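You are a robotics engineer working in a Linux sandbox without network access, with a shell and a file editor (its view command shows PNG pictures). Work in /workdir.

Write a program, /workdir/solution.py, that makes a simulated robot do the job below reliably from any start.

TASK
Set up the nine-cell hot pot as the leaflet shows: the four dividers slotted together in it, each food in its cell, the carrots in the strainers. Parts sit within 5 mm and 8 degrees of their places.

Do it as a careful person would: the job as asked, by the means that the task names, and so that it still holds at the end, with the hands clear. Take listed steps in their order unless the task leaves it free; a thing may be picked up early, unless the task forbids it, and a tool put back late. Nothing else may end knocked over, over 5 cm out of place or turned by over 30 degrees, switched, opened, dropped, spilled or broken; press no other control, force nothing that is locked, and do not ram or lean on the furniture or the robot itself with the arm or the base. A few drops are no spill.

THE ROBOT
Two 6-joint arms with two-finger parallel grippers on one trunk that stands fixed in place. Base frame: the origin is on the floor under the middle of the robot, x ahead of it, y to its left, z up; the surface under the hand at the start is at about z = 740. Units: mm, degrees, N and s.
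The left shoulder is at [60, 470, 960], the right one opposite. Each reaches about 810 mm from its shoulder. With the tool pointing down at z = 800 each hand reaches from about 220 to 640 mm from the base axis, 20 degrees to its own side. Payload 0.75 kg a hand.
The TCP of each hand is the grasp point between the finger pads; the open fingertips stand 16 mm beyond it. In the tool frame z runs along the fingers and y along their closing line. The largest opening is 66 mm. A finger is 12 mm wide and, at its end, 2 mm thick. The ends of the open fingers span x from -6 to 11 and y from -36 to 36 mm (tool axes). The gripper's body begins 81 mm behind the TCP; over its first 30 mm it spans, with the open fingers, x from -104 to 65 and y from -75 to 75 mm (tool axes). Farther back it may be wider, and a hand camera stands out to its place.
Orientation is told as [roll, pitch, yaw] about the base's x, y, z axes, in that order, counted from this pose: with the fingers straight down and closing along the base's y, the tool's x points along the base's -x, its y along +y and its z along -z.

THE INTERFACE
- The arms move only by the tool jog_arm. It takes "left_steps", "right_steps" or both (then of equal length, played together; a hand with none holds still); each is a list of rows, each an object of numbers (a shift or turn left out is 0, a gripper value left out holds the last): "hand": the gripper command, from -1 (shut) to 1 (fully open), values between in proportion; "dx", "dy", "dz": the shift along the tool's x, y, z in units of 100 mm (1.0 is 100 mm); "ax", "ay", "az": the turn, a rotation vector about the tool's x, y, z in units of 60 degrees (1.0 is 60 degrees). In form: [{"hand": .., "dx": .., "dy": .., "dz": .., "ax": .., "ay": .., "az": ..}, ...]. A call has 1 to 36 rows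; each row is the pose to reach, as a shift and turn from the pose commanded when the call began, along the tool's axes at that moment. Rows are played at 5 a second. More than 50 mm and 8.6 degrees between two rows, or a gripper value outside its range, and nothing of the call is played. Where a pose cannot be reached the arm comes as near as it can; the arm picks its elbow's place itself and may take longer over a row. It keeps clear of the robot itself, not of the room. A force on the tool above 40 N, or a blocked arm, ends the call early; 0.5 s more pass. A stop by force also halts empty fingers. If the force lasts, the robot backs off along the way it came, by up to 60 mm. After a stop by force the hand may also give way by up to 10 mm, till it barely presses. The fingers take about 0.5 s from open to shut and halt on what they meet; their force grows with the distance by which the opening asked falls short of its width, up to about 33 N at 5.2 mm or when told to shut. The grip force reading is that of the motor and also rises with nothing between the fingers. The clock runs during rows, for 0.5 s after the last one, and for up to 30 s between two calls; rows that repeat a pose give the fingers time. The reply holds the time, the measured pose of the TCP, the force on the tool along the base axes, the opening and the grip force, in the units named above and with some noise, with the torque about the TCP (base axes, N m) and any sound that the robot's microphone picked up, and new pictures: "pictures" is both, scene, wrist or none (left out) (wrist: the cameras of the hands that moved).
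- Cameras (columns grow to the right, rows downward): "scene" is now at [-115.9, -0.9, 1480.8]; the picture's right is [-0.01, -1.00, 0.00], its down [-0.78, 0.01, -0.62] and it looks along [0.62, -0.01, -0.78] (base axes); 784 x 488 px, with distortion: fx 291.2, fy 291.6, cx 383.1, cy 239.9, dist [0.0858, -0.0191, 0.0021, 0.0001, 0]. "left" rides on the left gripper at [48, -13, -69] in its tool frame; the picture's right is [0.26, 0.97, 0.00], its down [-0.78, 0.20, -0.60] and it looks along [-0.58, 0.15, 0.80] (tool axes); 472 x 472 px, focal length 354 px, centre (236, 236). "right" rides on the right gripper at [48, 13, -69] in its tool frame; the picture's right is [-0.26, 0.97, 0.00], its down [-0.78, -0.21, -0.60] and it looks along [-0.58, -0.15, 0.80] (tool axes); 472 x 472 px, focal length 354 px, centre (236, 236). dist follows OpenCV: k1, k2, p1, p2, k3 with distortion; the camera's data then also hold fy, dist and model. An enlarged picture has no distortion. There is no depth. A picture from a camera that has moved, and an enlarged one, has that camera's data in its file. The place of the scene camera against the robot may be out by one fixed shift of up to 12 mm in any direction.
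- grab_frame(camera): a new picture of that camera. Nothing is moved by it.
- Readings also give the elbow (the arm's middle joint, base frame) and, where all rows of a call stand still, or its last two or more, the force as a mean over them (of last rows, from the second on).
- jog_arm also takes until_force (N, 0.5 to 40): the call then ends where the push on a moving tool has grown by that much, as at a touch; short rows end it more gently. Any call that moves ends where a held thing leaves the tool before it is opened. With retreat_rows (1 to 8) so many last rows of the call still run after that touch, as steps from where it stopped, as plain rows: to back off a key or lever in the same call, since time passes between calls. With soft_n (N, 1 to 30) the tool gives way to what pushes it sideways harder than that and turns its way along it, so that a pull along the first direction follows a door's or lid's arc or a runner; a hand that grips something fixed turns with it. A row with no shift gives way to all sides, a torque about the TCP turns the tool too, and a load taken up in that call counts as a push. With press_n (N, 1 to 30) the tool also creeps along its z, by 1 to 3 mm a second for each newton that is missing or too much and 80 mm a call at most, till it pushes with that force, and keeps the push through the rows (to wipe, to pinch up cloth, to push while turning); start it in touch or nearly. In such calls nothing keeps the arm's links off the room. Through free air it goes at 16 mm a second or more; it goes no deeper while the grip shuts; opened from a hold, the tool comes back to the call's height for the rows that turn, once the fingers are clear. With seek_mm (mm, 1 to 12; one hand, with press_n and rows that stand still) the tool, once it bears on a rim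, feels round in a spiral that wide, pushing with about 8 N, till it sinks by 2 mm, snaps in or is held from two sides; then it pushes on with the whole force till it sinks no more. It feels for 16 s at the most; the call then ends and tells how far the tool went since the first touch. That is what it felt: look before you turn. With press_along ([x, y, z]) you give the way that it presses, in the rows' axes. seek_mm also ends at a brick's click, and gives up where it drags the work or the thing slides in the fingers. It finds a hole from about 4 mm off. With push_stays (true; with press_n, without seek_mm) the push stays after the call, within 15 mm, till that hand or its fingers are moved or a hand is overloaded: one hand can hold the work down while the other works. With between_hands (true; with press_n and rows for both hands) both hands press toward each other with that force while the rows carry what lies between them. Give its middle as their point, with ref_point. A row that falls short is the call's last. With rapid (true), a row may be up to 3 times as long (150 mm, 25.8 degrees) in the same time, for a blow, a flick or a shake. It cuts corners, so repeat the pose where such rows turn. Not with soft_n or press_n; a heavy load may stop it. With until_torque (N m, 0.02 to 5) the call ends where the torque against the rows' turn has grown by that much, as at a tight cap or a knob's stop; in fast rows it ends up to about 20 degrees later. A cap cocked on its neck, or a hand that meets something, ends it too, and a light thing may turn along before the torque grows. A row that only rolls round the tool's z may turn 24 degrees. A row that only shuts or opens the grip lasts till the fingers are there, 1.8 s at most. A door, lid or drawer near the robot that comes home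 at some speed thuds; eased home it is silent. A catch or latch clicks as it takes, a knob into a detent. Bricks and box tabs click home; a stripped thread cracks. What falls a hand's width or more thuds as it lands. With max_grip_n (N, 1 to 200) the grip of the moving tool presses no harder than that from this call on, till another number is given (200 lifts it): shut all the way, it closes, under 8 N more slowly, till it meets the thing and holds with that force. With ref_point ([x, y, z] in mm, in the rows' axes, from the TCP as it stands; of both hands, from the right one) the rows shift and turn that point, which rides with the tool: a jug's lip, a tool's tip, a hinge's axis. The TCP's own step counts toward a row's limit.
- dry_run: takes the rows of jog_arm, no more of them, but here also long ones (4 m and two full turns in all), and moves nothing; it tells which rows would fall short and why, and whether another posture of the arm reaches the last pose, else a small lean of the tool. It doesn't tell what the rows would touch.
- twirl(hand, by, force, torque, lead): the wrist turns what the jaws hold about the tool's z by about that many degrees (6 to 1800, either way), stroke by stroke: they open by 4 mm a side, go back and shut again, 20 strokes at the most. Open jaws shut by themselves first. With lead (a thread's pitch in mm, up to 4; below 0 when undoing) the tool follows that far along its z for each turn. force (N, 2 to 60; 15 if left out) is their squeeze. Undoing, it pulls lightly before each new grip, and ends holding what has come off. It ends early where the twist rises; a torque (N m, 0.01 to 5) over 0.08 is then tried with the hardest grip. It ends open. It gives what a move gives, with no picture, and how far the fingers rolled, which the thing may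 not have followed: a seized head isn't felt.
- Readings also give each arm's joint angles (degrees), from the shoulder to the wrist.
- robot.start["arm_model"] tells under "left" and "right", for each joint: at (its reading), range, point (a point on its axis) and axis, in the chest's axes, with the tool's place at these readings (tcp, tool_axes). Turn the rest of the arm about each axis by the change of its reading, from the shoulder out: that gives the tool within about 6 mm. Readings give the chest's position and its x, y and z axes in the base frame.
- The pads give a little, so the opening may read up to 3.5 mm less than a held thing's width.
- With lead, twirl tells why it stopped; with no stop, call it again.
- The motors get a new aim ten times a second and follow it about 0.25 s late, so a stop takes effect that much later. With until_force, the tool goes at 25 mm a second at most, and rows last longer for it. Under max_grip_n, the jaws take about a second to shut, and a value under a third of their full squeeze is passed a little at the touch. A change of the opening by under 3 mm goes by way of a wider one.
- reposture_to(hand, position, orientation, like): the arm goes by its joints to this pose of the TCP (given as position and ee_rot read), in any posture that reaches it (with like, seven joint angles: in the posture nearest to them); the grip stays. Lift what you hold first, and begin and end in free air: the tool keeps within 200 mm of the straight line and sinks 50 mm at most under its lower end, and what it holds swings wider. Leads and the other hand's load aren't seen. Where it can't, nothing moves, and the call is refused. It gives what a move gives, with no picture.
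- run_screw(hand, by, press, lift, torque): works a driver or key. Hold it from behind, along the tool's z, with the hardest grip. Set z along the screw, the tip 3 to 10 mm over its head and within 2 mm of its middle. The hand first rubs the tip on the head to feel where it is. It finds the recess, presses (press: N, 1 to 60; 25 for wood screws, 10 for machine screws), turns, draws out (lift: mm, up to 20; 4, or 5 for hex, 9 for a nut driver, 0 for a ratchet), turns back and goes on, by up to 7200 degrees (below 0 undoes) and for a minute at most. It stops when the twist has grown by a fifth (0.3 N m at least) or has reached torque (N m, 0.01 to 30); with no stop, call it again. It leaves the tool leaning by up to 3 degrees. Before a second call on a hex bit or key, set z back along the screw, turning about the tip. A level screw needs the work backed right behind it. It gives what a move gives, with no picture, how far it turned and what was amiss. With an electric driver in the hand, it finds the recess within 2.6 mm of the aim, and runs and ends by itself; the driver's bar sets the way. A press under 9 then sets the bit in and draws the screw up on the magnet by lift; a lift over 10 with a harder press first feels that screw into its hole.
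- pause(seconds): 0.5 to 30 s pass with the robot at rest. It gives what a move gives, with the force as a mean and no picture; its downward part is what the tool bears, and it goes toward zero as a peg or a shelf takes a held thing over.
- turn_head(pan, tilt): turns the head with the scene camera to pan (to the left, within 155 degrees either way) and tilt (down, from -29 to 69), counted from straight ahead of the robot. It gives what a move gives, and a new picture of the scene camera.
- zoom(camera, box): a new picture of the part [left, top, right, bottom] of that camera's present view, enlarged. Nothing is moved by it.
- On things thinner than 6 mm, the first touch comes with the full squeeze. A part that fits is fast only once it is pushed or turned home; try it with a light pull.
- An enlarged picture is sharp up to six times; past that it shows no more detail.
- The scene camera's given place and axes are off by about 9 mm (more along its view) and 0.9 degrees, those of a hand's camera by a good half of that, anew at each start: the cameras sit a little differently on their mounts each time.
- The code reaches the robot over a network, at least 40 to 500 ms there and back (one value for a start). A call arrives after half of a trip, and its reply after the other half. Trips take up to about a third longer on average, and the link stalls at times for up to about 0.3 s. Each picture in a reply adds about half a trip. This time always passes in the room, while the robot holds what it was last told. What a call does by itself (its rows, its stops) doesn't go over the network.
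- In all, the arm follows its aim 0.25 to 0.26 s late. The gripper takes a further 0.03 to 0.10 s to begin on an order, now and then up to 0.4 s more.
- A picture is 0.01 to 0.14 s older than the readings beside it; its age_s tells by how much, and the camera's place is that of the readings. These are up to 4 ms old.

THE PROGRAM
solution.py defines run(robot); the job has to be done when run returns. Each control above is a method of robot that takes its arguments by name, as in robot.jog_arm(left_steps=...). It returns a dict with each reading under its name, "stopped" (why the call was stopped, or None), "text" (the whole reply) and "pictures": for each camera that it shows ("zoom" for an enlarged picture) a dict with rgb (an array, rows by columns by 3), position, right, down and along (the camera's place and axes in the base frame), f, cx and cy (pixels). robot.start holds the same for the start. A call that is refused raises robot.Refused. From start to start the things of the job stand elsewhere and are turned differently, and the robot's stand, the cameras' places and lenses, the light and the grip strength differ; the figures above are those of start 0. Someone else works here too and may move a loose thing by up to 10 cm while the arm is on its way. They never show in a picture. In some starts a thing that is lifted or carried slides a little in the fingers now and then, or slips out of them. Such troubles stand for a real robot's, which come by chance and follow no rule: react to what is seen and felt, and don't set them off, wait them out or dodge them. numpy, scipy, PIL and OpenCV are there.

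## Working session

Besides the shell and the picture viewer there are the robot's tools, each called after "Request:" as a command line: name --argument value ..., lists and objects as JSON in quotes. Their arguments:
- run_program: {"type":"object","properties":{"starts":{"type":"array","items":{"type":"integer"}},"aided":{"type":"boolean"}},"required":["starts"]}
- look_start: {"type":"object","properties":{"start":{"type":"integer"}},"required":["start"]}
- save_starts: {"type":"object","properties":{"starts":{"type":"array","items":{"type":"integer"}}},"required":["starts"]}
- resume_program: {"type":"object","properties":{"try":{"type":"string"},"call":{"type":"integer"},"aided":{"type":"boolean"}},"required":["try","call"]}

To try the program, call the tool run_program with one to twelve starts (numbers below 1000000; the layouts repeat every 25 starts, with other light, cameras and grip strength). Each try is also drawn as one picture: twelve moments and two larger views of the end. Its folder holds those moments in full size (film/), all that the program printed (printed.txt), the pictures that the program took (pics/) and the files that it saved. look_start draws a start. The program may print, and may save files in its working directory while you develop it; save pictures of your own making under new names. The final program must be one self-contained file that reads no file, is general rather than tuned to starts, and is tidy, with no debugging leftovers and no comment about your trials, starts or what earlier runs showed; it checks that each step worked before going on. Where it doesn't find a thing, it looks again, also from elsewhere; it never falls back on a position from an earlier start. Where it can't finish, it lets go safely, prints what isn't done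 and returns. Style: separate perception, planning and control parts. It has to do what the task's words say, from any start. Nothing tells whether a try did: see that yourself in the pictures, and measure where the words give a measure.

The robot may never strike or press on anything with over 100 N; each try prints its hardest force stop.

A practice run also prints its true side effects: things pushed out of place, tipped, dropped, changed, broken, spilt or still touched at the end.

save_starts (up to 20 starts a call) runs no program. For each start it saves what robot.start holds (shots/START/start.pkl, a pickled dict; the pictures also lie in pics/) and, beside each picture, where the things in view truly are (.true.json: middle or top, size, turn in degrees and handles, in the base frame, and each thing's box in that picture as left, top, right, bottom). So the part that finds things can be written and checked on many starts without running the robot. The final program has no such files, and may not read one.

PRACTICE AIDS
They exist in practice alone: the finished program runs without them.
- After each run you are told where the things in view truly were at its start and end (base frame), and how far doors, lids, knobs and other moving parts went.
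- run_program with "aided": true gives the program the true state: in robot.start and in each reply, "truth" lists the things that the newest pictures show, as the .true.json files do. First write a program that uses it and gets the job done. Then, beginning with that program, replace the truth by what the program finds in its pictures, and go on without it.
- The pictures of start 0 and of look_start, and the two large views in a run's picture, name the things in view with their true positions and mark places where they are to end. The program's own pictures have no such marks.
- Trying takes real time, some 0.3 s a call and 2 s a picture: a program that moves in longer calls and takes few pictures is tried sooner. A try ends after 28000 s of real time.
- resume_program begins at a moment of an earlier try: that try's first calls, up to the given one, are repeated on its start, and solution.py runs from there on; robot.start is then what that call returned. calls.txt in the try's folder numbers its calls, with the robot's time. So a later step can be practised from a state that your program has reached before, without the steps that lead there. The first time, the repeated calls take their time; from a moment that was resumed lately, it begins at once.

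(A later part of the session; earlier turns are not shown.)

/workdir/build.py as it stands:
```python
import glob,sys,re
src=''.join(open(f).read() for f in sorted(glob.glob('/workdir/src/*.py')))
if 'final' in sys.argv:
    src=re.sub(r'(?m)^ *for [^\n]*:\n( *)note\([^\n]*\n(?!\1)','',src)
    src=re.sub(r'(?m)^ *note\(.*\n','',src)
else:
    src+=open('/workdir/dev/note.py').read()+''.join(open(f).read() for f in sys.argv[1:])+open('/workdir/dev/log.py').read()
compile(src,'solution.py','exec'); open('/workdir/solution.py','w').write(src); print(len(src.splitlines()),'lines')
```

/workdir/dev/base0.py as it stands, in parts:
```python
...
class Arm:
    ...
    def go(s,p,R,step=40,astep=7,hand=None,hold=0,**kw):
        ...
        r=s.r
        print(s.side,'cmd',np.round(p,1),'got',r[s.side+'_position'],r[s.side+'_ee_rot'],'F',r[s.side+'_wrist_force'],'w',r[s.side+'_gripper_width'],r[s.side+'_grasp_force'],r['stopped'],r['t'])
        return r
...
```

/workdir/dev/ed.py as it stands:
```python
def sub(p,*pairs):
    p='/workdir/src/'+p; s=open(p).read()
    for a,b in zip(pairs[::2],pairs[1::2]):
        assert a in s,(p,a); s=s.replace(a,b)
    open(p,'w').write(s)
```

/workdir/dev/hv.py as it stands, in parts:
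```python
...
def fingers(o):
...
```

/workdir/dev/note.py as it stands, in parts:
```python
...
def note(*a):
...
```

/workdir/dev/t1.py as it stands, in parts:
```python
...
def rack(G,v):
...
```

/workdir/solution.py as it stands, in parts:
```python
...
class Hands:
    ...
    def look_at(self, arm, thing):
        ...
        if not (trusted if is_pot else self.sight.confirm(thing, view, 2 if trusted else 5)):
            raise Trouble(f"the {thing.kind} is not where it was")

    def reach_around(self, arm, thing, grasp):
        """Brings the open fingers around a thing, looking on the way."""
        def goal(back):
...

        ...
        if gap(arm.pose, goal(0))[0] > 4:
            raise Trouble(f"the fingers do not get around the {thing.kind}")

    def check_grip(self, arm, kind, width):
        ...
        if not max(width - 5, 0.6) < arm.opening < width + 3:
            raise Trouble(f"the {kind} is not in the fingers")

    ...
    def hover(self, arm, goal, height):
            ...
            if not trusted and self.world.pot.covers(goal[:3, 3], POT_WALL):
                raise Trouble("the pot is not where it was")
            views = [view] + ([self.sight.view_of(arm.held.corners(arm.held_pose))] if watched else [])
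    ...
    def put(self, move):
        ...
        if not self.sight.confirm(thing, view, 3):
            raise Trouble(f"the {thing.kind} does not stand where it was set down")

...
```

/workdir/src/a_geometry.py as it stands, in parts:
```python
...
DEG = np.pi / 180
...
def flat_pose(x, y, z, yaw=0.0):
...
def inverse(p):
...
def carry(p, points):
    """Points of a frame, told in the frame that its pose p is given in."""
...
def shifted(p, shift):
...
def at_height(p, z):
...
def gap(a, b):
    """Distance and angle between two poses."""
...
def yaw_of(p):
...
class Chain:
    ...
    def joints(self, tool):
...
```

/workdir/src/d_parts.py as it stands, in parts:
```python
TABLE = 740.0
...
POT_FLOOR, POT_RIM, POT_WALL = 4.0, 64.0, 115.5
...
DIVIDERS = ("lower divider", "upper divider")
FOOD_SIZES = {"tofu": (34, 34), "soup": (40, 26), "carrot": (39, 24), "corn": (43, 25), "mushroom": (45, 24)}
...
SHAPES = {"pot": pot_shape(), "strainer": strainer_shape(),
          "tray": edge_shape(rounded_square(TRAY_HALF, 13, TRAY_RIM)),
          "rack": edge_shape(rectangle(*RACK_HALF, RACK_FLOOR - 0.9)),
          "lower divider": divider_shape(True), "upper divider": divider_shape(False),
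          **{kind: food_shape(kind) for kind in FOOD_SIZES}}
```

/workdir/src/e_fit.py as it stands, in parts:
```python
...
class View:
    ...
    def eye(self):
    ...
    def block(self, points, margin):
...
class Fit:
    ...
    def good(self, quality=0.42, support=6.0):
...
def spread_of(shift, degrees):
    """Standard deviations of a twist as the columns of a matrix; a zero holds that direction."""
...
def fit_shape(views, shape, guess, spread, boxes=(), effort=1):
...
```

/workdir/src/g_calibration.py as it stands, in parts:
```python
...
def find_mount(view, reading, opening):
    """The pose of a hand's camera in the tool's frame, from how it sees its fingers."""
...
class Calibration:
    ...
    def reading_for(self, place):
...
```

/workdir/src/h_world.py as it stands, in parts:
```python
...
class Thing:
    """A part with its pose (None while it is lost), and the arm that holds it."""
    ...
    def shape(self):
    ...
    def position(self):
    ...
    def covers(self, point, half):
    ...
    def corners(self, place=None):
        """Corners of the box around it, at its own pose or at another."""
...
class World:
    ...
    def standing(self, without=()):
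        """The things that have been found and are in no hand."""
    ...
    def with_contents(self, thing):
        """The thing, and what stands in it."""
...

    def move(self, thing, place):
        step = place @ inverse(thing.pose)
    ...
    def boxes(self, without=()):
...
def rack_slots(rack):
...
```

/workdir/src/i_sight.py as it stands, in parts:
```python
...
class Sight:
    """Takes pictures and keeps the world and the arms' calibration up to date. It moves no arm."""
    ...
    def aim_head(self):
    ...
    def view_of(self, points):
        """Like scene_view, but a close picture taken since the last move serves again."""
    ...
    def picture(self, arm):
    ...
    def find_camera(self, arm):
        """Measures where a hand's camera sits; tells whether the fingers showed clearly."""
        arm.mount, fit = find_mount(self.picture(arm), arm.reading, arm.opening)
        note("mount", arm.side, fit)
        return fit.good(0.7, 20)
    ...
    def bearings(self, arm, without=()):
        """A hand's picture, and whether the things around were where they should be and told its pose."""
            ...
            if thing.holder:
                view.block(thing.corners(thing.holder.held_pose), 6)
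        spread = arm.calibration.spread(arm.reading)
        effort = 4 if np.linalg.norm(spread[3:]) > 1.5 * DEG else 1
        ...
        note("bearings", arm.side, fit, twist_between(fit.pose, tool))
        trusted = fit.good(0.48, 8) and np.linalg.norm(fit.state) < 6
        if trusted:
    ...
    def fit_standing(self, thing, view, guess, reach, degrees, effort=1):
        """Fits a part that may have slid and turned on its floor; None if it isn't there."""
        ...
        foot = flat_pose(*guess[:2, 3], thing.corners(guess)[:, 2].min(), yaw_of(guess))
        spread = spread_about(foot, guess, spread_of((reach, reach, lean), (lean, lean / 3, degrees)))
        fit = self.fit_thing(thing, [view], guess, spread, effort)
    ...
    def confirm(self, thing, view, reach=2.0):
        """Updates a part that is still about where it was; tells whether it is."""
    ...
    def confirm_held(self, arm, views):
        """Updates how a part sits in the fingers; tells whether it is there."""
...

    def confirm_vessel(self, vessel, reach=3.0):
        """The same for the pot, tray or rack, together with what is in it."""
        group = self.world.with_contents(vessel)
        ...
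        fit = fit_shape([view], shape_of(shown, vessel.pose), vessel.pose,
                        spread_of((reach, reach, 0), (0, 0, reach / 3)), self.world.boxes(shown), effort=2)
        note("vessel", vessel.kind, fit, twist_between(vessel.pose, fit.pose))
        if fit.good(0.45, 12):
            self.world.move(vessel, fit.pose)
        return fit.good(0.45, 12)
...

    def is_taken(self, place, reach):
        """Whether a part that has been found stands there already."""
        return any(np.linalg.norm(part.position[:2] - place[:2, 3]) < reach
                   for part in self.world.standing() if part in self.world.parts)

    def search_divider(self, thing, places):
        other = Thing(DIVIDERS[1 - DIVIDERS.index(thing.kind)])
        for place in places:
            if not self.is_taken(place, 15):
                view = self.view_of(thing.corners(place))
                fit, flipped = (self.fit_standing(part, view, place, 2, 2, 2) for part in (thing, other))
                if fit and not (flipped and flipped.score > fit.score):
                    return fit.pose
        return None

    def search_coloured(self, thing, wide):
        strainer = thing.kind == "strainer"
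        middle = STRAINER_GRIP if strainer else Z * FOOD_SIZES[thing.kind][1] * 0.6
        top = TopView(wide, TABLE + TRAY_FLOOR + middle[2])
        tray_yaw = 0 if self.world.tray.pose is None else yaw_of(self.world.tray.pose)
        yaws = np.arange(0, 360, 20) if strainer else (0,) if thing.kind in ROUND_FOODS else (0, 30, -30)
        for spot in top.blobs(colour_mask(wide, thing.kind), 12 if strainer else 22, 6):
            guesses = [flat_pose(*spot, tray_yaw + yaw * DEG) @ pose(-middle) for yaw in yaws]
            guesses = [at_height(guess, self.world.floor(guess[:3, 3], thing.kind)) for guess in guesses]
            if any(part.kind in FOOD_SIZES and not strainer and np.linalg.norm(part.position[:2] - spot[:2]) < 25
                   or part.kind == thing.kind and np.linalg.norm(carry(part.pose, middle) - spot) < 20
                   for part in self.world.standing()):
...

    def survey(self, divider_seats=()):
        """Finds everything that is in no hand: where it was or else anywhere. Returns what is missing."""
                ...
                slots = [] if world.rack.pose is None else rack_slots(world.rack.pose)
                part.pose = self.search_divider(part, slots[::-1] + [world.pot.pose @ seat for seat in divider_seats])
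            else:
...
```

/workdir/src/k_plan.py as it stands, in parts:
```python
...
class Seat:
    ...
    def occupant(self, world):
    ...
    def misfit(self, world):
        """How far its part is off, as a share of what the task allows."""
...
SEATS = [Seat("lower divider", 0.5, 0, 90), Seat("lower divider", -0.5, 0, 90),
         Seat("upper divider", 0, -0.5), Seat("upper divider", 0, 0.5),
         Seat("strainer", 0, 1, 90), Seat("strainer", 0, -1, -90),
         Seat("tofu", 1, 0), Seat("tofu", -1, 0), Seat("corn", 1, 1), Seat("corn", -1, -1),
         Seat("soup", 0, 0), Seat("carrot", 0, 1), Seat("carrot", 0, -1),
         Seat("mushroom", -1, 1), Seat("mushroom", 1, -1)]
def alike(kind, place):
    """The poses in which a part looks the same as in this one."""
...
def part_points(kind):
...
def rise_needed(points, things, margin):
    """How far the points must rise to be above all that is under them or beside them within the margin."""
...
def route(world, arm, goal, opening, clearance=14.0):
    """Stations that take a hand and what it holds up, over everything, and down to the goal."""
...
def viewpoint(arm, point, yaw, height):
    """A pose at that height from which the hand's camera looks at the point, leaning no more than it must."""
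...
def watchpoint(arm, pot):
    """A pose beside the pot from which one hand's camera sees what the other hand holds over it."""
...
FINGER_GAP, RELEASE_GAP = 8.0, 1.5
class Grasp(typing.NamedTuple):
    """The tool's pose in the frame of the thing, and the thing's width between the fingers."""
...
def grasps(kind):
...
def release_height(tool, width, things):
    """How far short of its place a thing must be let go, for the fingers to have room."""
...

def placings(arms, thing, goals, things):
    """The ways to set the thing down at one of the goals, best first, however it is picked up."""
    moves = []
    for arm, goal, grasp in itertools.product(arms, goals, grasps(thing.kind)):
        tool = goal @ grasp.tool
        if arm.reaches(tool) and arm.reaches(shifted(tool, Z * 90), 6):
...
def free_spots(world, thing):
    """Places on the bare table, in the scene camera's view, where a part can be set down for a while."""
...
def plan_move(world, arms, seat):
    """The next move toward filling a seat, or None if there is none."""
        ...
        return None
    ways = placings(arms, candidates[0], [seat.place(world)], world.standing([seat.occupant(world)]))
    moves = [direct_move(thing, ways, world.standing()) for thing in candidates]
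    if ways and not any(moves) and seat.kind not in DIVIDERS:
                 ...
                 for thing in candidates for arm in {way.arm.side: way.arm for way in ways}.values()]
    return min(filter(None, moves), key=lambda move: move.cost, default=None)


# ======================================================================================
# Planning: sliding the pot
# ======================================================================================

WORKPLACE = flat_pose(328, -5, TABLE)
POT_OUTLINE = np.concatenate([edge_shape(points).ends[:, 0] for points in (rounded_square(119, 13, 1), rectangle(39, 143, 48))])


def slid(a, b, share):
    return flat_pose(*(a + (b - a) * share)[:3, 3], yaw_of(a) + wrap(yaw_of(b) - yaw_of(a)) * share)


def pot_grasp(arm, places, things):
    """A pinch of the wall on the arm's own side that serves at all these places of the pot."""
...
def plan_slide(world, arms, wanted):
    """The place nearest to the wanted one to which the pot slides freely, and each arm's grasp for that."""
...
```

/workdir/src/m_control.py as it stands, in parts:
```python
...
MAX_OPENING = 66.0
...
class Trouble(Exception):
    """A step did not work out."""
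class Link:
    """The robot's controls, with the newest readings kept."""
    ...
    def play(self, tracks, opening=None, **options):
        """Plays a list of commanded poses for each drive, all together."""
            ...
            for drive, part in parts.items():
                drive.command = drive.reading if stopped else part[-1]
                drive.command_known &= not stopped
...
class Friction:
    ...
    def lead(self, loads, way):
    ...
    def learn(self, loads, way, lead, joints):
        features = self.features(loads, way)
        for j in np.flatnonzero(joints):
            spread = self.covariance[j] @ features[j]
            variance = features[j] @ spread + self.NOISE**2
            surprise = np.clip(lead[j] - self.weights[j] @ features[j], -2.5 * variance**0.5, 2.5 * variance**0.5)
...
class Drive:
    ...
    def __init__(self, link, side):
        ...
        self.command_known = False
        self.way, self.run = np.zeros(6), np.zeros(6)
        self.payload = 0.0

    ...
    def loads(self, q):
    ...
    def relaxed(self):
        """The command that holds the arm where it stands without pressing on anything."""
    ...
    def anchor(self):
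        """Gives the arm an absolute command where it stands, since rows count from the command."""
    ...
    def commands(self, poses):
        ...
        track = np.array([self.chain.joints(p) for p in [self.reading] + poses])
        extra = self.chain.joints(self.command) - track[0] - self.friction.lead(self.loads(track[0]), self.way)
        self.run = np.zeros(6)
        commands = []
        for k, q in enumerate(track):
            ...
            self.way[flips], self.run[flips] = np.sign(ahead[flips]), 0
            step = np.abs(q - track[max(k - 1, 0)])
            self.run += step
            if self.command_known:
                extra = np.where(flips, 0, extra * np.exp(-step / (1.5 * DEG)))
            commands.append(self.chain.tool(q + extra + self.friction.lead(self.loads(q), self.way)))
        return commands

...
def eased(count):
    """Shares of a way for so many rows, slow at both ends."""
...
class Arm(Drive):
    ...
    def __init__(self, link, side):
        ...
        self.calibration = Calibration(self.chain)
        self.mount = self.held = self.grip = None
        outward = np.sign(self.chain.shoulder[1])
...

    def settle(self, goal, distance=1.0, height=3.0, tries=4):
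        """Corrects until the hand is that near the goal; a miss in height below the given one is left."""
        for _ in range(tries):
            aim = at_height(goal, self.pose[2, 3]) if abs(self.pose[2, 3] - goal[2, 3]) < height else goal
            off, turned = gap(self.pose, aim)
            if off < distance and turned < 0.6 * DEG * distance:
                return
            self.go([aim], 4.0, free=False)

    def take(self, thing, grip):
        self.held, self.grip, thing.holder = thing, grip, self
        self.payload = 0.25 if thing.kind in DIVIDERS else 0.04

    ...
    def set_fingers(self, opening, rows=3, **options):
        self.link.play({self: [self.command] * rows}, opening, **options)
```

View /workdir/pics/a.png

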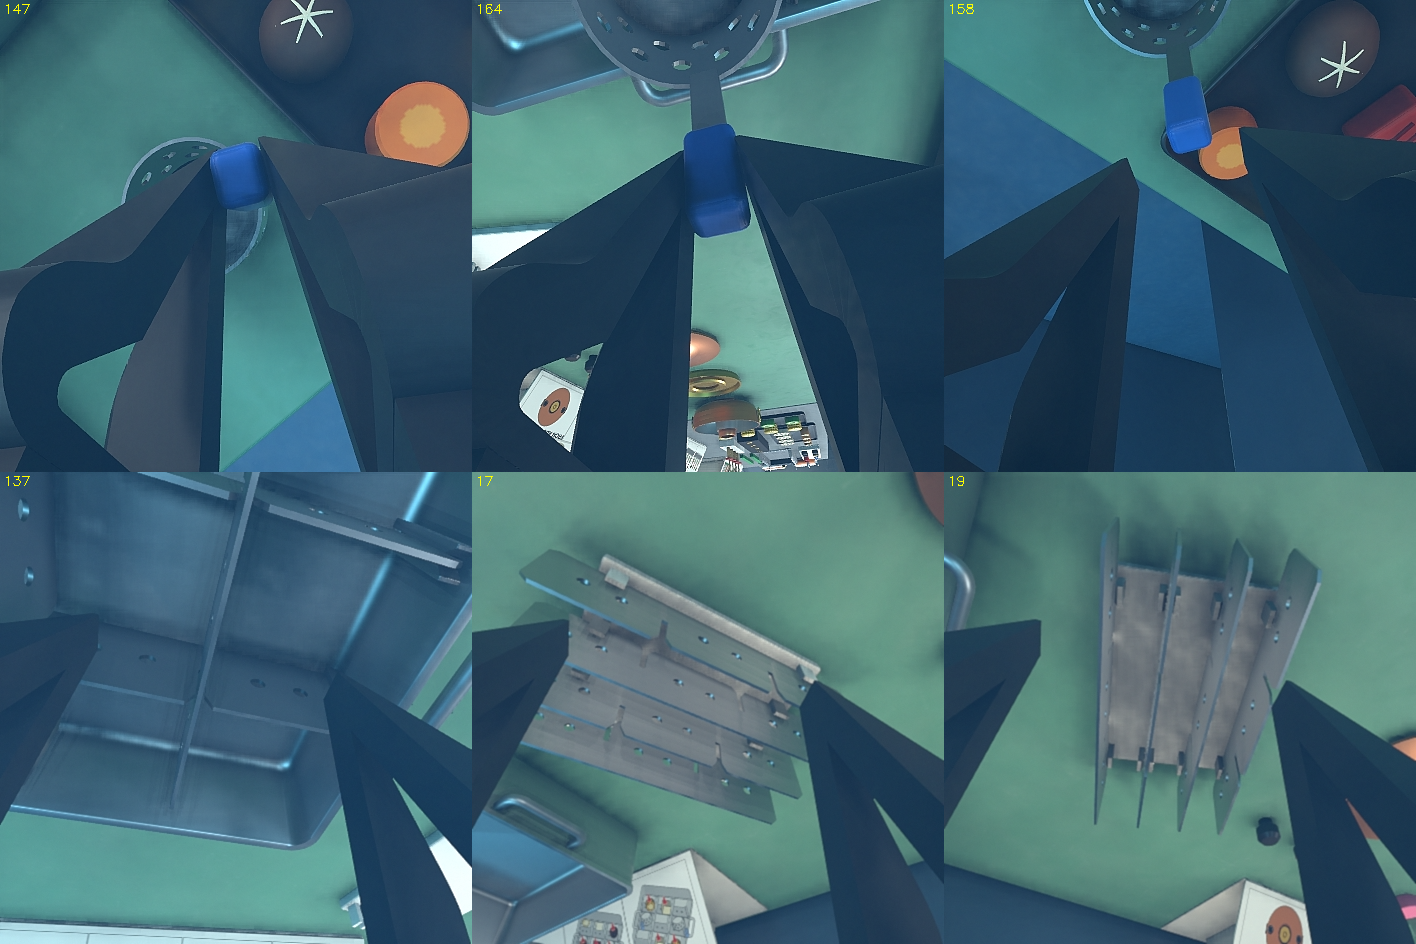

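```bash
cd /workdir/dev && cat > /tmp/e1.py <<'EOF'
from ed import sub
sub('m_control.py',
'drive.command = drive.reading if stopped else part[-1]','drive.command = drive.relaxed() if stopped else part[-1]',
'''        extra = self.chain.joints(self.command) - track[0] - self.friction.lead(self.loads(track[0]), self.way)
        self.run = np.zeros(6)
''','''        self.way, self.run = np.zeros(6), np.zeros(6)
''',
'''            step = np.abs(q - track[max(k - 1, 0)])
            self.run += step
            if self.command_known:
                extra = np.where(flips, 0, extra * np.exp(-step / (1.5 * DEG)))
            commands.append(self.chain.tool(q + extra + self.friction.lead(self.loads(q), self.way)))
''','''            self.run += np.abs(q - track[max(k - 1, 0)])
            commands.append(self.chain.tool(q + self.friction.lead(self.loads(q), self.way)))
''',
'''        for j in np.flatnonzero(joints):
''','''        for j in np.flatnonzero(joints):
            self.covariance[j] += np.diag(0.1 * self.SPREAD[j]) ** 2
''',
'''    def settle(self, goal, distance=1.0, height=3.0, tries=4):
        """Corrects until the hand is that near the goal; a miss in height below the given one is left."""
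        for _ in range(tries):
            aim = at_height(goal, self.pose[2, 3]) if abs(self.pose[2, 3] - goal[2, 3]) < height else goal
            off, turned = gap(self.pose, aim)
            if off < distance and turned < 0.6 * DEG * distance:
                return
            self.go([aim], 4.0, free=False)
''','''    def settle(self, goal, sideways, height=5.0, tries=3):
        """Rises a little and comes down anew, aiming off by half the miss, until the hand is that near the goal."""
        aim = goal
        for _ in range(tries):
            miss = self.pose[:3, 3] - goal[:3, 3]
            if np.hypot(*miss[:2]) < sideways and abs(miss[2]) < height:
                return
            aim = shifted(aim, -np.clip(miss / 2, -1.5, 1.5))
            self.go([shifted(aim, Z * 5), aim], 4.0, free=False)
''',
'''self.link.play({self: [self.command] * rows}, opening, **options)''','''self.link.play({self: [self.relaxed()] * rows}, opening, **options)''',
'''    def take(self, thing, grip):
        self.held, self.grip, thing.holder = thing, grip, self
''','''    def take(self, thing, grasp):
        self.held, self.grip, self.width, thing.holder = thing, inverse(grasp.tool), grasp.width, self
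''',
'self.mount = self.held = self.grip = None','self.mount = self.held = self.grip = self.width = None')
sub('i_sight.py',
'''                view.block(thing.corners(thing.holder.held_pose), 6)
''','''                for body in thing.shape.bodies or [thing.corners(np.eye(4))]:
                    view.block(carry(thing.holder.held_pose, body), 10)
''',
'''spread_of((reach, reach, lean), (lean, lean / 3, degrees))''','''spread_of((reach, reach, lean), (lean / 3, lean / 3, degrees))''',
'''    def confirm_vessel(self, vessel, reach=3.0):
        """The same for the pot, tray or rack, together with what is in it."""''','''    def confirm_vessel(self, vessel, least=0.0):
        """The same for the pot, tray or rack, together with what is in it. A shift under least is ignored."""''',
'spread_of((reach, reach, 0), (0, 0, reach / 3)), self.world.boxes(shown), effort=2)','spread_of((3, 3, 0), (0, 0, 1)), self.world.boxes(shown), effort=2)',
'''        if fit.good(0.45, 12):
            self.world.move(vessel, fit.pose)''','''        if fit.good(0.45, 12) and np.abs(vessel.corners(fit.pose) - vessel.corners()).max() > least:
            self.world.move(vessel, fit.pose)''',
'''        other = Thing(DIVIDERS[1 - DIVIDERS.index(thing.kind)])
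        for place in places:
            if not self.is_taken(place, 15):
                view = self.view_of(thing.corners(place))
                fit, flipped = (self.fit_standing(part, view, place, 2, 2, 2) for part in (thing, other))
                if fit and not (flipped and flipped.score > fit.score):
                    return fit.pose
        return None
''','''        for place in places:
            if not self.is_taken(place, 15):
                if fit := self.fit_standing(thing, self.view_of(thing.corners(place)), place, 2, 2, 2):
                    return fit.pose
        return None

    def sort_dividers(self, views):
        """Settles which of the dividers in the rack have their slots up."""
        dividers = [part for part in self.world.with_contents(self.world.rack) if part.kind in DIVIDERS]

        def slots_down(part):
            lower, upper = (fit_shape(views, SHAPES[kind], part.pose, spread_of(1, 0.4), self.world.boxes([part]), 2)
                            for kind in DIVIDERS)
            note("kind", part.pose, lower, upper, upper.score - lower.score)
            return upper.score - lower.score

        for part, place in zip(dividers, [part.pose for part in sorted(dividers, key=slots_down)]):
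            part.pose = place
''',
'''        """Measures where a hand's camera sits; tells whether the fingers showed clearly."""
        arm.mount, fit = find_mount(self.picture(arm), arm.reading, arm.opening)
''','''        """Measures where a hand's camera sits; tells whether the fingers showed clearly."""
        arm.mount, fit = find_mount(self.picture(arm), arm.reading, arm.opening)
''',
'''    def survey(self, divider_seats=()):''','''    def survey(self, seats):''',
'''slots[::-1] + [world.pot.pose @ seat for seat in divider_seats])''','''slots + [seat.place(world) for seat in seats if seat.kind == part.kind])''')
sub('k_plan.py',
'''def placings(arms, thing, goals, things):
    """The ways to set the thing down at one of the goals, best first, however it is picked up."""
    moves = []
    for arm, goal, grasp in itertools.product(arms, goals, grasps(thing.kind)):
''','''def approach(thing, goal, things):
    """The height over its goal from which a part is let down, and its step aside from a strainer's handle."""
    strainers = [other for other in things if other.kind == "strainer"]
    rise = rise_needed(carry(goal, part_points(thing.kind)), [other for other in things if other not in strainers], 25)
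    aside = sum((-10 * other.pose[:3, 0] for other in strainers if other.covers(goal[:3, 3], 15)), np.zeros(3))
    return max(rise, 10) + 14, aside


def placings(arms, thing, holds, goals, things):
    """The ways to set the thing down at one of the goals with one of the grasps, best first."""
    moves = []
    for arm, goal, grasp in itertools.product(arms, goals, holds):
''',
'''    ways = placings(arms, candidates[0], [seat.place(world)], world.standing([seat.occupant(world)]))
''','''    ways = placings(arms, candidates[0], grasps(seat.kind), [seat.place(world)], world.standing([seat.occupant(world)]))
''',
'''    return min(filter(None, moves), key=lambda move: move.cost, default=None)
''','''    return min(filter(None, moves), key=lambda move: move.cost, default=None)


def plan_put(world, arm, seat=None):
    """Where a part that is already in the hand goes: to the seat if it can, else out of the way."""
    thing, things = arm.held, world.standing()
    if thing.kind in DIVIDERS:
        spare = [slot for slot in rack_slots(world.rack.pose) if not world.is_taken(slot, 15)]
    else:
        spare = [flat_pose(x, y, TABLE, yaw_of(arm.held_pose) + yaw * DEG) for x, y in free_spots(world, thing) for yaw in (-40, 0, 40)]
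    for places in ([seat.place(world)] if seat and seat.kind == thing.kind and not seat.occupant(world) else [], spare):
        goals = [goal for place in places for goal in alike(thing.kind, place)]
        if ways := placings([arm], thing, [Grasp(inverse(arm.grip), arm.width, 0)], goals, things):
            return ways[0].goal
    return None
''')
sub('i_sight.py','''    def is_taken(self, place, reach):
        """Whether a part that has been found stands there already."""
        return any(np.linalg.norm(part.position[:2] - place[:2, 3]) < reach
                   for part in self.world.standing() if part in self.world.parts)

''','','self.is_taken(','self.world.is_taken(')
sub('h_world.py','''    def move(self, thing, place):''','''    def is_taken(self, place, reach):
        """Whether a part that has been found stands there already."""
        return any(np.linalg.norm(part.position[:2] - place[:2, 3]) < reach for part in self.standing() if part in self.parts)

    def move(self, thing, place):''')
EOF
python /tmp/e1.py 2>&1 || PYTHONPATH=. python /tmp/e1.py
cat > ../src/n_handling.py <<'EOF'


# ======================================================================================
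# Control: picking up, setting down and sliding, each checked as it goes
# ======================================================================================

FOOD_GRIP, FULL_GRIP = 8, 200
STAND_OFF = 45.0


class Hands:
    def __init__(self, link, arms, world, sight):
        self.link, self.arms, self.world, self.sight = link, arms, world, sight

    def other(self, arm):
        return self.arms[1 - self.arms.index(arm)]

    def travel(self, arm, goal, opening=None):
        arm.go(route(self.world, arm, goal, opening or 0), 20 if arm.held else 28, opening)

    def rise(self, arm, height):
        arm.go([shifted(arm.pose, Z * height)], 8, free=False)

    def park(self, arm):
        if gap(arm.pose, arm.rest)[0] > 40:
            self.travel(arm, arm.rest)
        if not arm.command_known:
            arm.anchor()

    def stand_by(self, arm, thing):
        """The free hand watches while a divider is set in, and keeps out of the way otherwise."""
        goal = watchpoint(arm, self.world.pot)
        if thing.kind not in DIVIDERS or not arm.reaches(goal):
            self.park(arm)
        elif gap(arm.pose, goal)[0] > 20:
            self.travel(arm, goal, MAX_OPENING)

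    def find_camera(self, arm):
        inward = -np.sign(arm.chain.shoulder[1])
        for shift in ((0, 0, 0), (60, 120 * inward, -20), (0, 220 * inward, -20)):
            self.travel(arm, shifted(arm.rest, shift), MAX_OPENING)
            if self.sight.find_camera(arm):
                return self.park(arm)
        raise Trouble(f"the {arm.side} camera does not show its fingers")

    def take_bearings(self, arm, thing, yaws, height):
        """Calibrates an arm by looking at a thing from several sides; returns the views that served."""
        self.park(self.other(arm))
        views = []
        for yaw in yaws:
            goal = viewpoint(arm, at_height(thing.pose, TABLE + 30)[:3, 3], yaw * DEG, height)
            if goal is not None:
                self.travel(arm, goal, MAX_OPENING)
                view, trusted = self.sight.bearings(arm)
                views += [view] * trusted
        return views

    def check_pot(self):
        if not self.sight.confirm_vessel(self.world.pot, 2.5):
            raise Trouble("the pot is not where it was")

    def check_grip(self, arm, kind, width):
        note("grip", kind, arm.opening, self.link.readings[arm.side + "_grasp_force"])
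        if not arm.grips(width):
            raise Trouble(f"the {kind} is not in the fingers")

    def look_at(self, arm, thing):
        is_pot = thing is self.world.pot
        view, trusted = self.sight.bearings(arm, [] if is_pot else [thing])
        if not (trusted if is_pot else self.sight.confirm(thing, view, 2 if trusted else 5)):
            raise Trouble(f"the {thing.kind} is not where it was")

    def reach_around(self, arm, thing, grasp):
        """Brings the open fingers around a thing, looking on the way."""
        def goal(back):
            return thing.pose @ grasp.tool @ pose(-Z * back)

        self.travel(arm, goal(STAND_OFF), grasp.opening)
        for _ in range(3):
            self.look_at(arm, thing)
            if gap(arm.pose, goal(STAND_OFF))[0] < 7:
                break
            arm.go([goal(STAND_OFF)], 8)
        arm.go([goal(27), goal(0)], 6, free=False)
        arm.settle(goal(0), 2, 2, 2)
        if gap(arm.pose, goal(0))[0] > 5:
            raise Trouble(f"the fingers do not get around the {thing.kind}")

    def pick(self, arm, thing, grasp):
        self.stand_by(self.other(arm), thing)
        self.reach_around(arm, thing, grasp)
        arm.set_fingers(0, 6, max_grip_n=FOOD_GRIP if thing.kind in FOOD_SIZES else FULL_GRIP)
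        self.check_grip(arm, thing.kind, grasp.width)
        arm.take(thing, grasp)
        self.rise(arm, 40)
        self.check_grip(arm, thing.kind, grasp.width)

    def look_at_held(self, arm):
        """Measures how the part sits in the fingers."""
        thing = arm.held
        self.check_grip(arm, thing.kind, arm.width)
        if thing.kind in DIVIDERS:
            views = [self.sight.view_of(np.r_[thing.corners(arm.held_pose), self.world.pot.corners()])]
            view, trusted = self.sight.bearings(self.other(arm))
            views += [view] * trusted
        else:
            views = [self.sight.bearings(arm)[0]]
        if not self.sight.confirm_held(arm, views):
            raise Trouble(f"the {thing.kind} does not show in the fingers")

    def lower(self, arm, goal):
        """Lets the held part down step by step, and stops if it catches on something."""
        way = arm.pose[2, 3] - goal[2, 3]
        for height in np.linspace(way, 3, int(way / 30) + 2)[1:]:
            arm.go([shifted(goal, Z * height)], 5, free=False)
            if arm.pose[2, 3] - goal[2, 3] > height + 7:
                raise Trouble(f"the {arm.held.kind} does not go down")
        arm.settle(shifted(goal, Z * 3), 2.5 if arm.held.kind in DIVIDERS else 1.3, 8)
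        arm.go([goal], 3, free=False)

    def let_go(self, arm):
        arm.set_fingers(arm.width + 2 * RELEASE_GAP + 8 * (arm.held.kind not in FOOD_SIZES), 4)
        arm.give_up()
        self.rise(arm, 50)

    def put(self, arm, goal):
        """Sets the held part down at a goal; a goal in the pot follows the pot."""
        thing, pot = arm.held, self.world.pot
        in_pot = inverse(pot.pose) @ goal if pot.covers(goal[:3, 3], POT_WALL) else None
        height, aside = approach(thing, goal, self.world.standing())

        def tool(shift):
            return shifted(goal @ inverse(arm.grip), shift)

        self.stand_by(self.other(arm), thing)
        self.travel(arm, tool(Z * height + aside))
        for _ in range(3):
            if in_pot is not None:
                self.check_pot()
                goal = pot.pose @ in_pot
            self.look_at_held(arm)
            distance, angle = gap(arm.pose, tool(Z * height + aside))
            if distance < 7 and angle < 3 * DEG:
                break
            arm.go([tool(Z * height + aside)], 6)
        drop = release_height(tool(0), arm.width, self.world.standing())
        note("put", thing.kind, "drop", drop)
        arm.go([tool(Z * (height - 4)), tool(Z * (height - 10))], 4)
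        arm.settle(tool(Z * (height - 10)), 1.5 if thing.kind in DIVIDERS else 3)
        self.lower(arm, tool(Z * drop))
        self.let_go(arm)
        thing.pose = goal
        arm.set_fingers(MAX_OPENING, 2)
        if not self.sight.confirm(thing, self.sight.bearings(arm, [thing])[0], 3):
            raise Trouble(f"the {thing.kind} does not stand where it was set down")

    def slide_pot(self, goal, holds):
        """Slides the pot over the table, with one of its walls pinched in each hand."""
        pot = self.world.pot
        for arm in self.arms:
            self.park(arm)
        for arm, grasp in zip(self.arms, holds):
            self.reach_around(arm, pot, grasp)
        self.link.play({arm: [arm.relaxed()] * 4 for arm in self.arms}, 0, max_grip_n=FULL_GRIP)
        for arm, grasp in zip(self.arms, holds):
            self.check_grip(arm, "pot", grasp.width)
        places = [slid(pot.pose, goal, share) for share in eased(int(gap(pot.pose, goal)[0] / 8) + 5)]
        grips = {arm: inverse(pot.pose) @ arm.pose for arm in self.arms}
        self.link.play({arm: arm.commands([arm.calibration.reading_for(place @ grip) for place in places])
                        for arm, grip in grips.items()})
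        for arm in self.arms:
            note("slid", arm.side, arm.opening, arm.pose @ inverse(grips[arm]), goal)
        self.link.play({arm: [arm.relaxed()] * 2 for arm in self.arms})
        self.world.move(pot, at_height(slid(*(arm.pose @ inverse(grip) for arm, grip in grips.items()), 0.5), TABLE))
        self.link.play({arm: [arm.relaxed()] * 3 for arm in self.arms}, holds[0].width + 10)
        for arm in self.arms:
            self.rise(arm, 50)
            self.park(arm)

    def withdraw(self):
        """After a trouble: frees the fingers of anything but a part that is still held, and parks the arms."""
        for arm in self.arms:
            if arm.held and not arm.grips(arm.width):
                thing = arm.held
                arm.give_up()
                thing.pose = None
            if not arm.held and self.link.readings[arm.side + "_grasp_force"] > 3:
                arm.set_fingers(min(arm.opening + 7, MAX_OPENING))
        for arm in self.arms:
            self.park(arm)
EOF
cat > ../src/p_job.py <<'EOF'


# ======================================================================================
# The job
# ======================================================================================

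MOVES_PER_SEAT, MAX_SLIDES, MAX_TROUBLES = 7, 8, 20


class Job:
    def __init__(self, robot):
        self.link = Link(robot)
        self.arms = [Arm(self.link, "left"), Arm(self.link, "right")]
        self.world = World([seat.kind for seat in SEATS])
        self.sight = Sight(self.link, self.arms, self.world)
        self.hands = Hands(self.link, self.arms, self.world, self.sight)
        self.moves = dict.fromkeys(SEATS, 0)
        self.slides = 0
        self.home = self.workplace = None
        self.calibrated = False

    def survey(self):
        self.hands.withdraw()
        missing = self.sight.survey(SEATS)
        note("missing", [thing.kind for thing in missing])
        note("world", self.world)
        if self.world.pot in missing:
            raise Trouble("the pot is not to be seen")

    def prepare(self):
        for arm in self.arms:
            arm.anchor()
        for arm in self.arms:
            self.hands.find_camera(arm)
        self.sight.aim_head()

    def calibrate(self):
        left, right = self.arms
        world, hands = self.world, self.hands
        views = hands.take_bearings(left, world.rack, (40, -20, -70), 910)
        if len(views) < 2:
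            raise Trouble("the rack is not where it was")
        self.sight.sort_dividers(views)
        hands.take_bearings(left, world.pot, (0,), 900)
        if not hands.take_bearings(right, world.tray, (-30, 40), 910):
            raise Trouble("the tray is not where it was")
        hands.take_bearings(right, world.pot, (0,), 900)
        self.calibrated = True

    def slide(self, wanted):
        self.slides += 1
        goal, holds = plan_slide(self.world, self.arms, wanted)
        if goal is not None:
            self.hands.slide_pot(goal, holds)
            self.survey()

    def fetch_pot(self):
        pot = self.world.pot
        before = pot.pose
        self.slide(WORKPLACE)
        self.home = before if self.home is None else self.home
        for arm in self.arms[::-1]:
            self.hands.take_bearings(arm, pot, (-45, 0, 45), 890)
        self.workplace = pot.pose

    def pot_is_at(self, place):
        return place is not None and np.abs(self.world.pot.corners(place) - self.world.pot.corners()).max() < 20

    def next_seat(self):
        return next((seat for seat in SEATS if not seat.occupant(self.world) and self.moves[seat] < MOVES_PER_SEAT), None)

    def step(self):
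        """Does the next thing that is to be done; tells whether there was one."""
        seat = self.next_seat()
        holder = next((arm for arm in self.arms if arm.held), None)
        if not self.calibrated:
            self.calibrate()
        elif holder:
            self.hands.put(holder, plan_put(self.world, holder, seat))
        elif seat is None:
            return False
        elif not self.pot_is_at(self.workplace) and self.slides < MAX_SLIDES:
            self.fetch_pot()
        else:
            self.moves[seat] += 1
            move = plan_move(self.world, self.arms, seat)
            if move is None:
                self.moves[seat] += 3
                raise Trouble(f"there is no way to bring {seat.name}")
            note("move", seat.name, move.arm.side, move.cost, move.thing.pose, move.grasp.tool, move.goal)
            self.hands.pick(move.arm, move.thing, move.grasp)
            self.hands.put(move.arm, move.goal)
            note("misfit", seat.name, seat.misfit(self.world))
        return True

    def work(self):
        self.prepare()
        for _ in range(6):
            try:
                self.survey()
                while self.step():
                    pass
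                self.survey()
                self.slide(self.home)
                return
            except Trouble as trouble:
                print(trouble)
                note("TROUBLE", trouble)


def run(robot):
    Job(robot).work()
EOF
PYTHONPATH=. python - <<'EOF'
from ed import sub
sub('m_control.py','''    def take(self, thing, grasp):''','''    def grips(self, width):
        return max(width - 5, 0.6) < self.opening < width + 3

    def take(self, thing, grasp):''')
sub('i_sight.py','''        trusted = fit.good(0.48, 8) and np.linalg.norm(fit.state) < 6''','''        trusted = bool(fit.good(0.48, 8) and np.linalg.norm(fit.state) < 6)''')
EOF
cd /workdir && python build.py && cd dev && python tplan.py 2 | cut -c1-200
```

```text
Traceback (most recent call last):
  File "/tmp/e1.py", line 1, in <module>
    from ed import sub
ModuleNotFoundError: No module named 'ed'
2028 lines
0 1/0 START 2 slide [534.0 21.0 740.0 0.0 0.0 0.0] [328.0 -5.0 740.0 0.0 0.0 0.0] [-71.2 115.5 60.0 0.0 0.0 0.0] [-71.2 -115.5 60.0 0.0 0.0 0.0]
0 1/0 the lower divider at cell (+0.5, +0) left 0.12 from [489.5 283.8 802.0 0.0 0.0 -26.0] to [366.0 -7.8 796.0 0.0 0.0 -90.0] drop 0.00
0 2/1 the lower divider at cell (-0.5, +0) left 0.08 from [519.5 347.8 802.0 0.0 0.0 -26.0] to [290.0 -7.8 796.0 0.0 0.0 -90.0] drop 0.00
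0 2/1 the upper divider at cell (+0, -0.5) left 0.68 from [474.0 253.0 802.2 -0.0 -5.0 -26.0] to [330.2 -43.0 796.2 0.0 -5.0 -0.0] drop 0.00
0 2/2 the upper divider at cell (+0, +0.5) left 0.34 from [504.5 315.8 802.0 0.0 0.0 -26.0] to [330.8 33.0 796.0 0.0 0.0 0.0] drop 0.00
0 4/3 the strainer at cell (+0, +1) right 12.42 from [700.3 -344.9 833.6 0.0 -25.0 -6.0] to [543.3 -83.0 833.6 0.0 -25.0 84.0] drop 0.00
0 4/4 the strainer at cell (+0, +1) right 3.43 from [543.9 -83.0 833.6 -0.0 -20.0 -6.0] to [328.0 100.1 837.6 0.0 -20.0 90.0] drop 0.00
0 5/4 the strainer at cell (+0, -1) right 11.28 from [689.6 -226.0 830.3 0.0 35.0 167.0] to [322.3 -109.5 834.3 0.0 35.0 180.0] drop 0.00
0 5/5 the tofu at cell (+1, +0) right 0.58 from [603.7 -249.8 783.7 0.0 -5.0 6.0] to [405.7 -5.0 784.2 0.0 -5.0 -0.0] drop 0.00
0 6/5 the tofu at cell (-1, +0) right 0.36 from [531.1 -176.2 783.5 0.0 0.0 88.0] to [252.0 -2.2 784.0 0.0 0.0 90.0] drop 0.00
0 7/6 the corn at cell (+1, +1) right 22.00 from [459.7 -179.2 774.8 -0.0 -15.0 37.0] to [403.7 70.7 775.3 -0.0 -15.0 45.0] drop 19.44
0 7/7 the corn at cell (-1, -1) right 13.03 from [531.9 -319.0 774.5 0.0 0.0 47.0] to [254.0 -79.0 775.0 0.0 0.0 45.0] drop 12.91
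0 8/8 the soup at cell (+0, +0) right 8.51 from [533.8 -250.0 775.5 0.0 0.0 0.0] to [330.8 -5.0 776.0 0.0 0.0 0.0] drop 8.09
0 9/9 the carrot at cell (+0, +1) right 18.08 from [459.5 -320.6 773.8 -0.0 -10.0 41.0] to [328.5 71.5 776.3 0.0 -10.0 45.0] drop 17.20
0 10/9 the carrot at cell (+0, -1) right 21.72 from [602.7 -179.0 773.8 0.0 -10.0 4.0] to [328.0 -80.3 776.3 0.0 -10.0 90.0] drop 17.20
0 11/10 the mushroom at cell (-1, +1) right 22.35 from [462.2 -248.2 767.5 0.0 0.0 39.0] to [254.0 73.0 768.0 0.0 0.0 45.0] drop 22.09
0 11/11 the mushroom at cell (+1, -1) right 22.23 from [602.7 -318.8 767.5 0.0 0.0 53.0] to [406.0 -79.0 768.0 0.0 0.0 45.0] drop 22.09
0 11/11 back [534.0 21.0 740.0 0.0 0.0 0.0]
```

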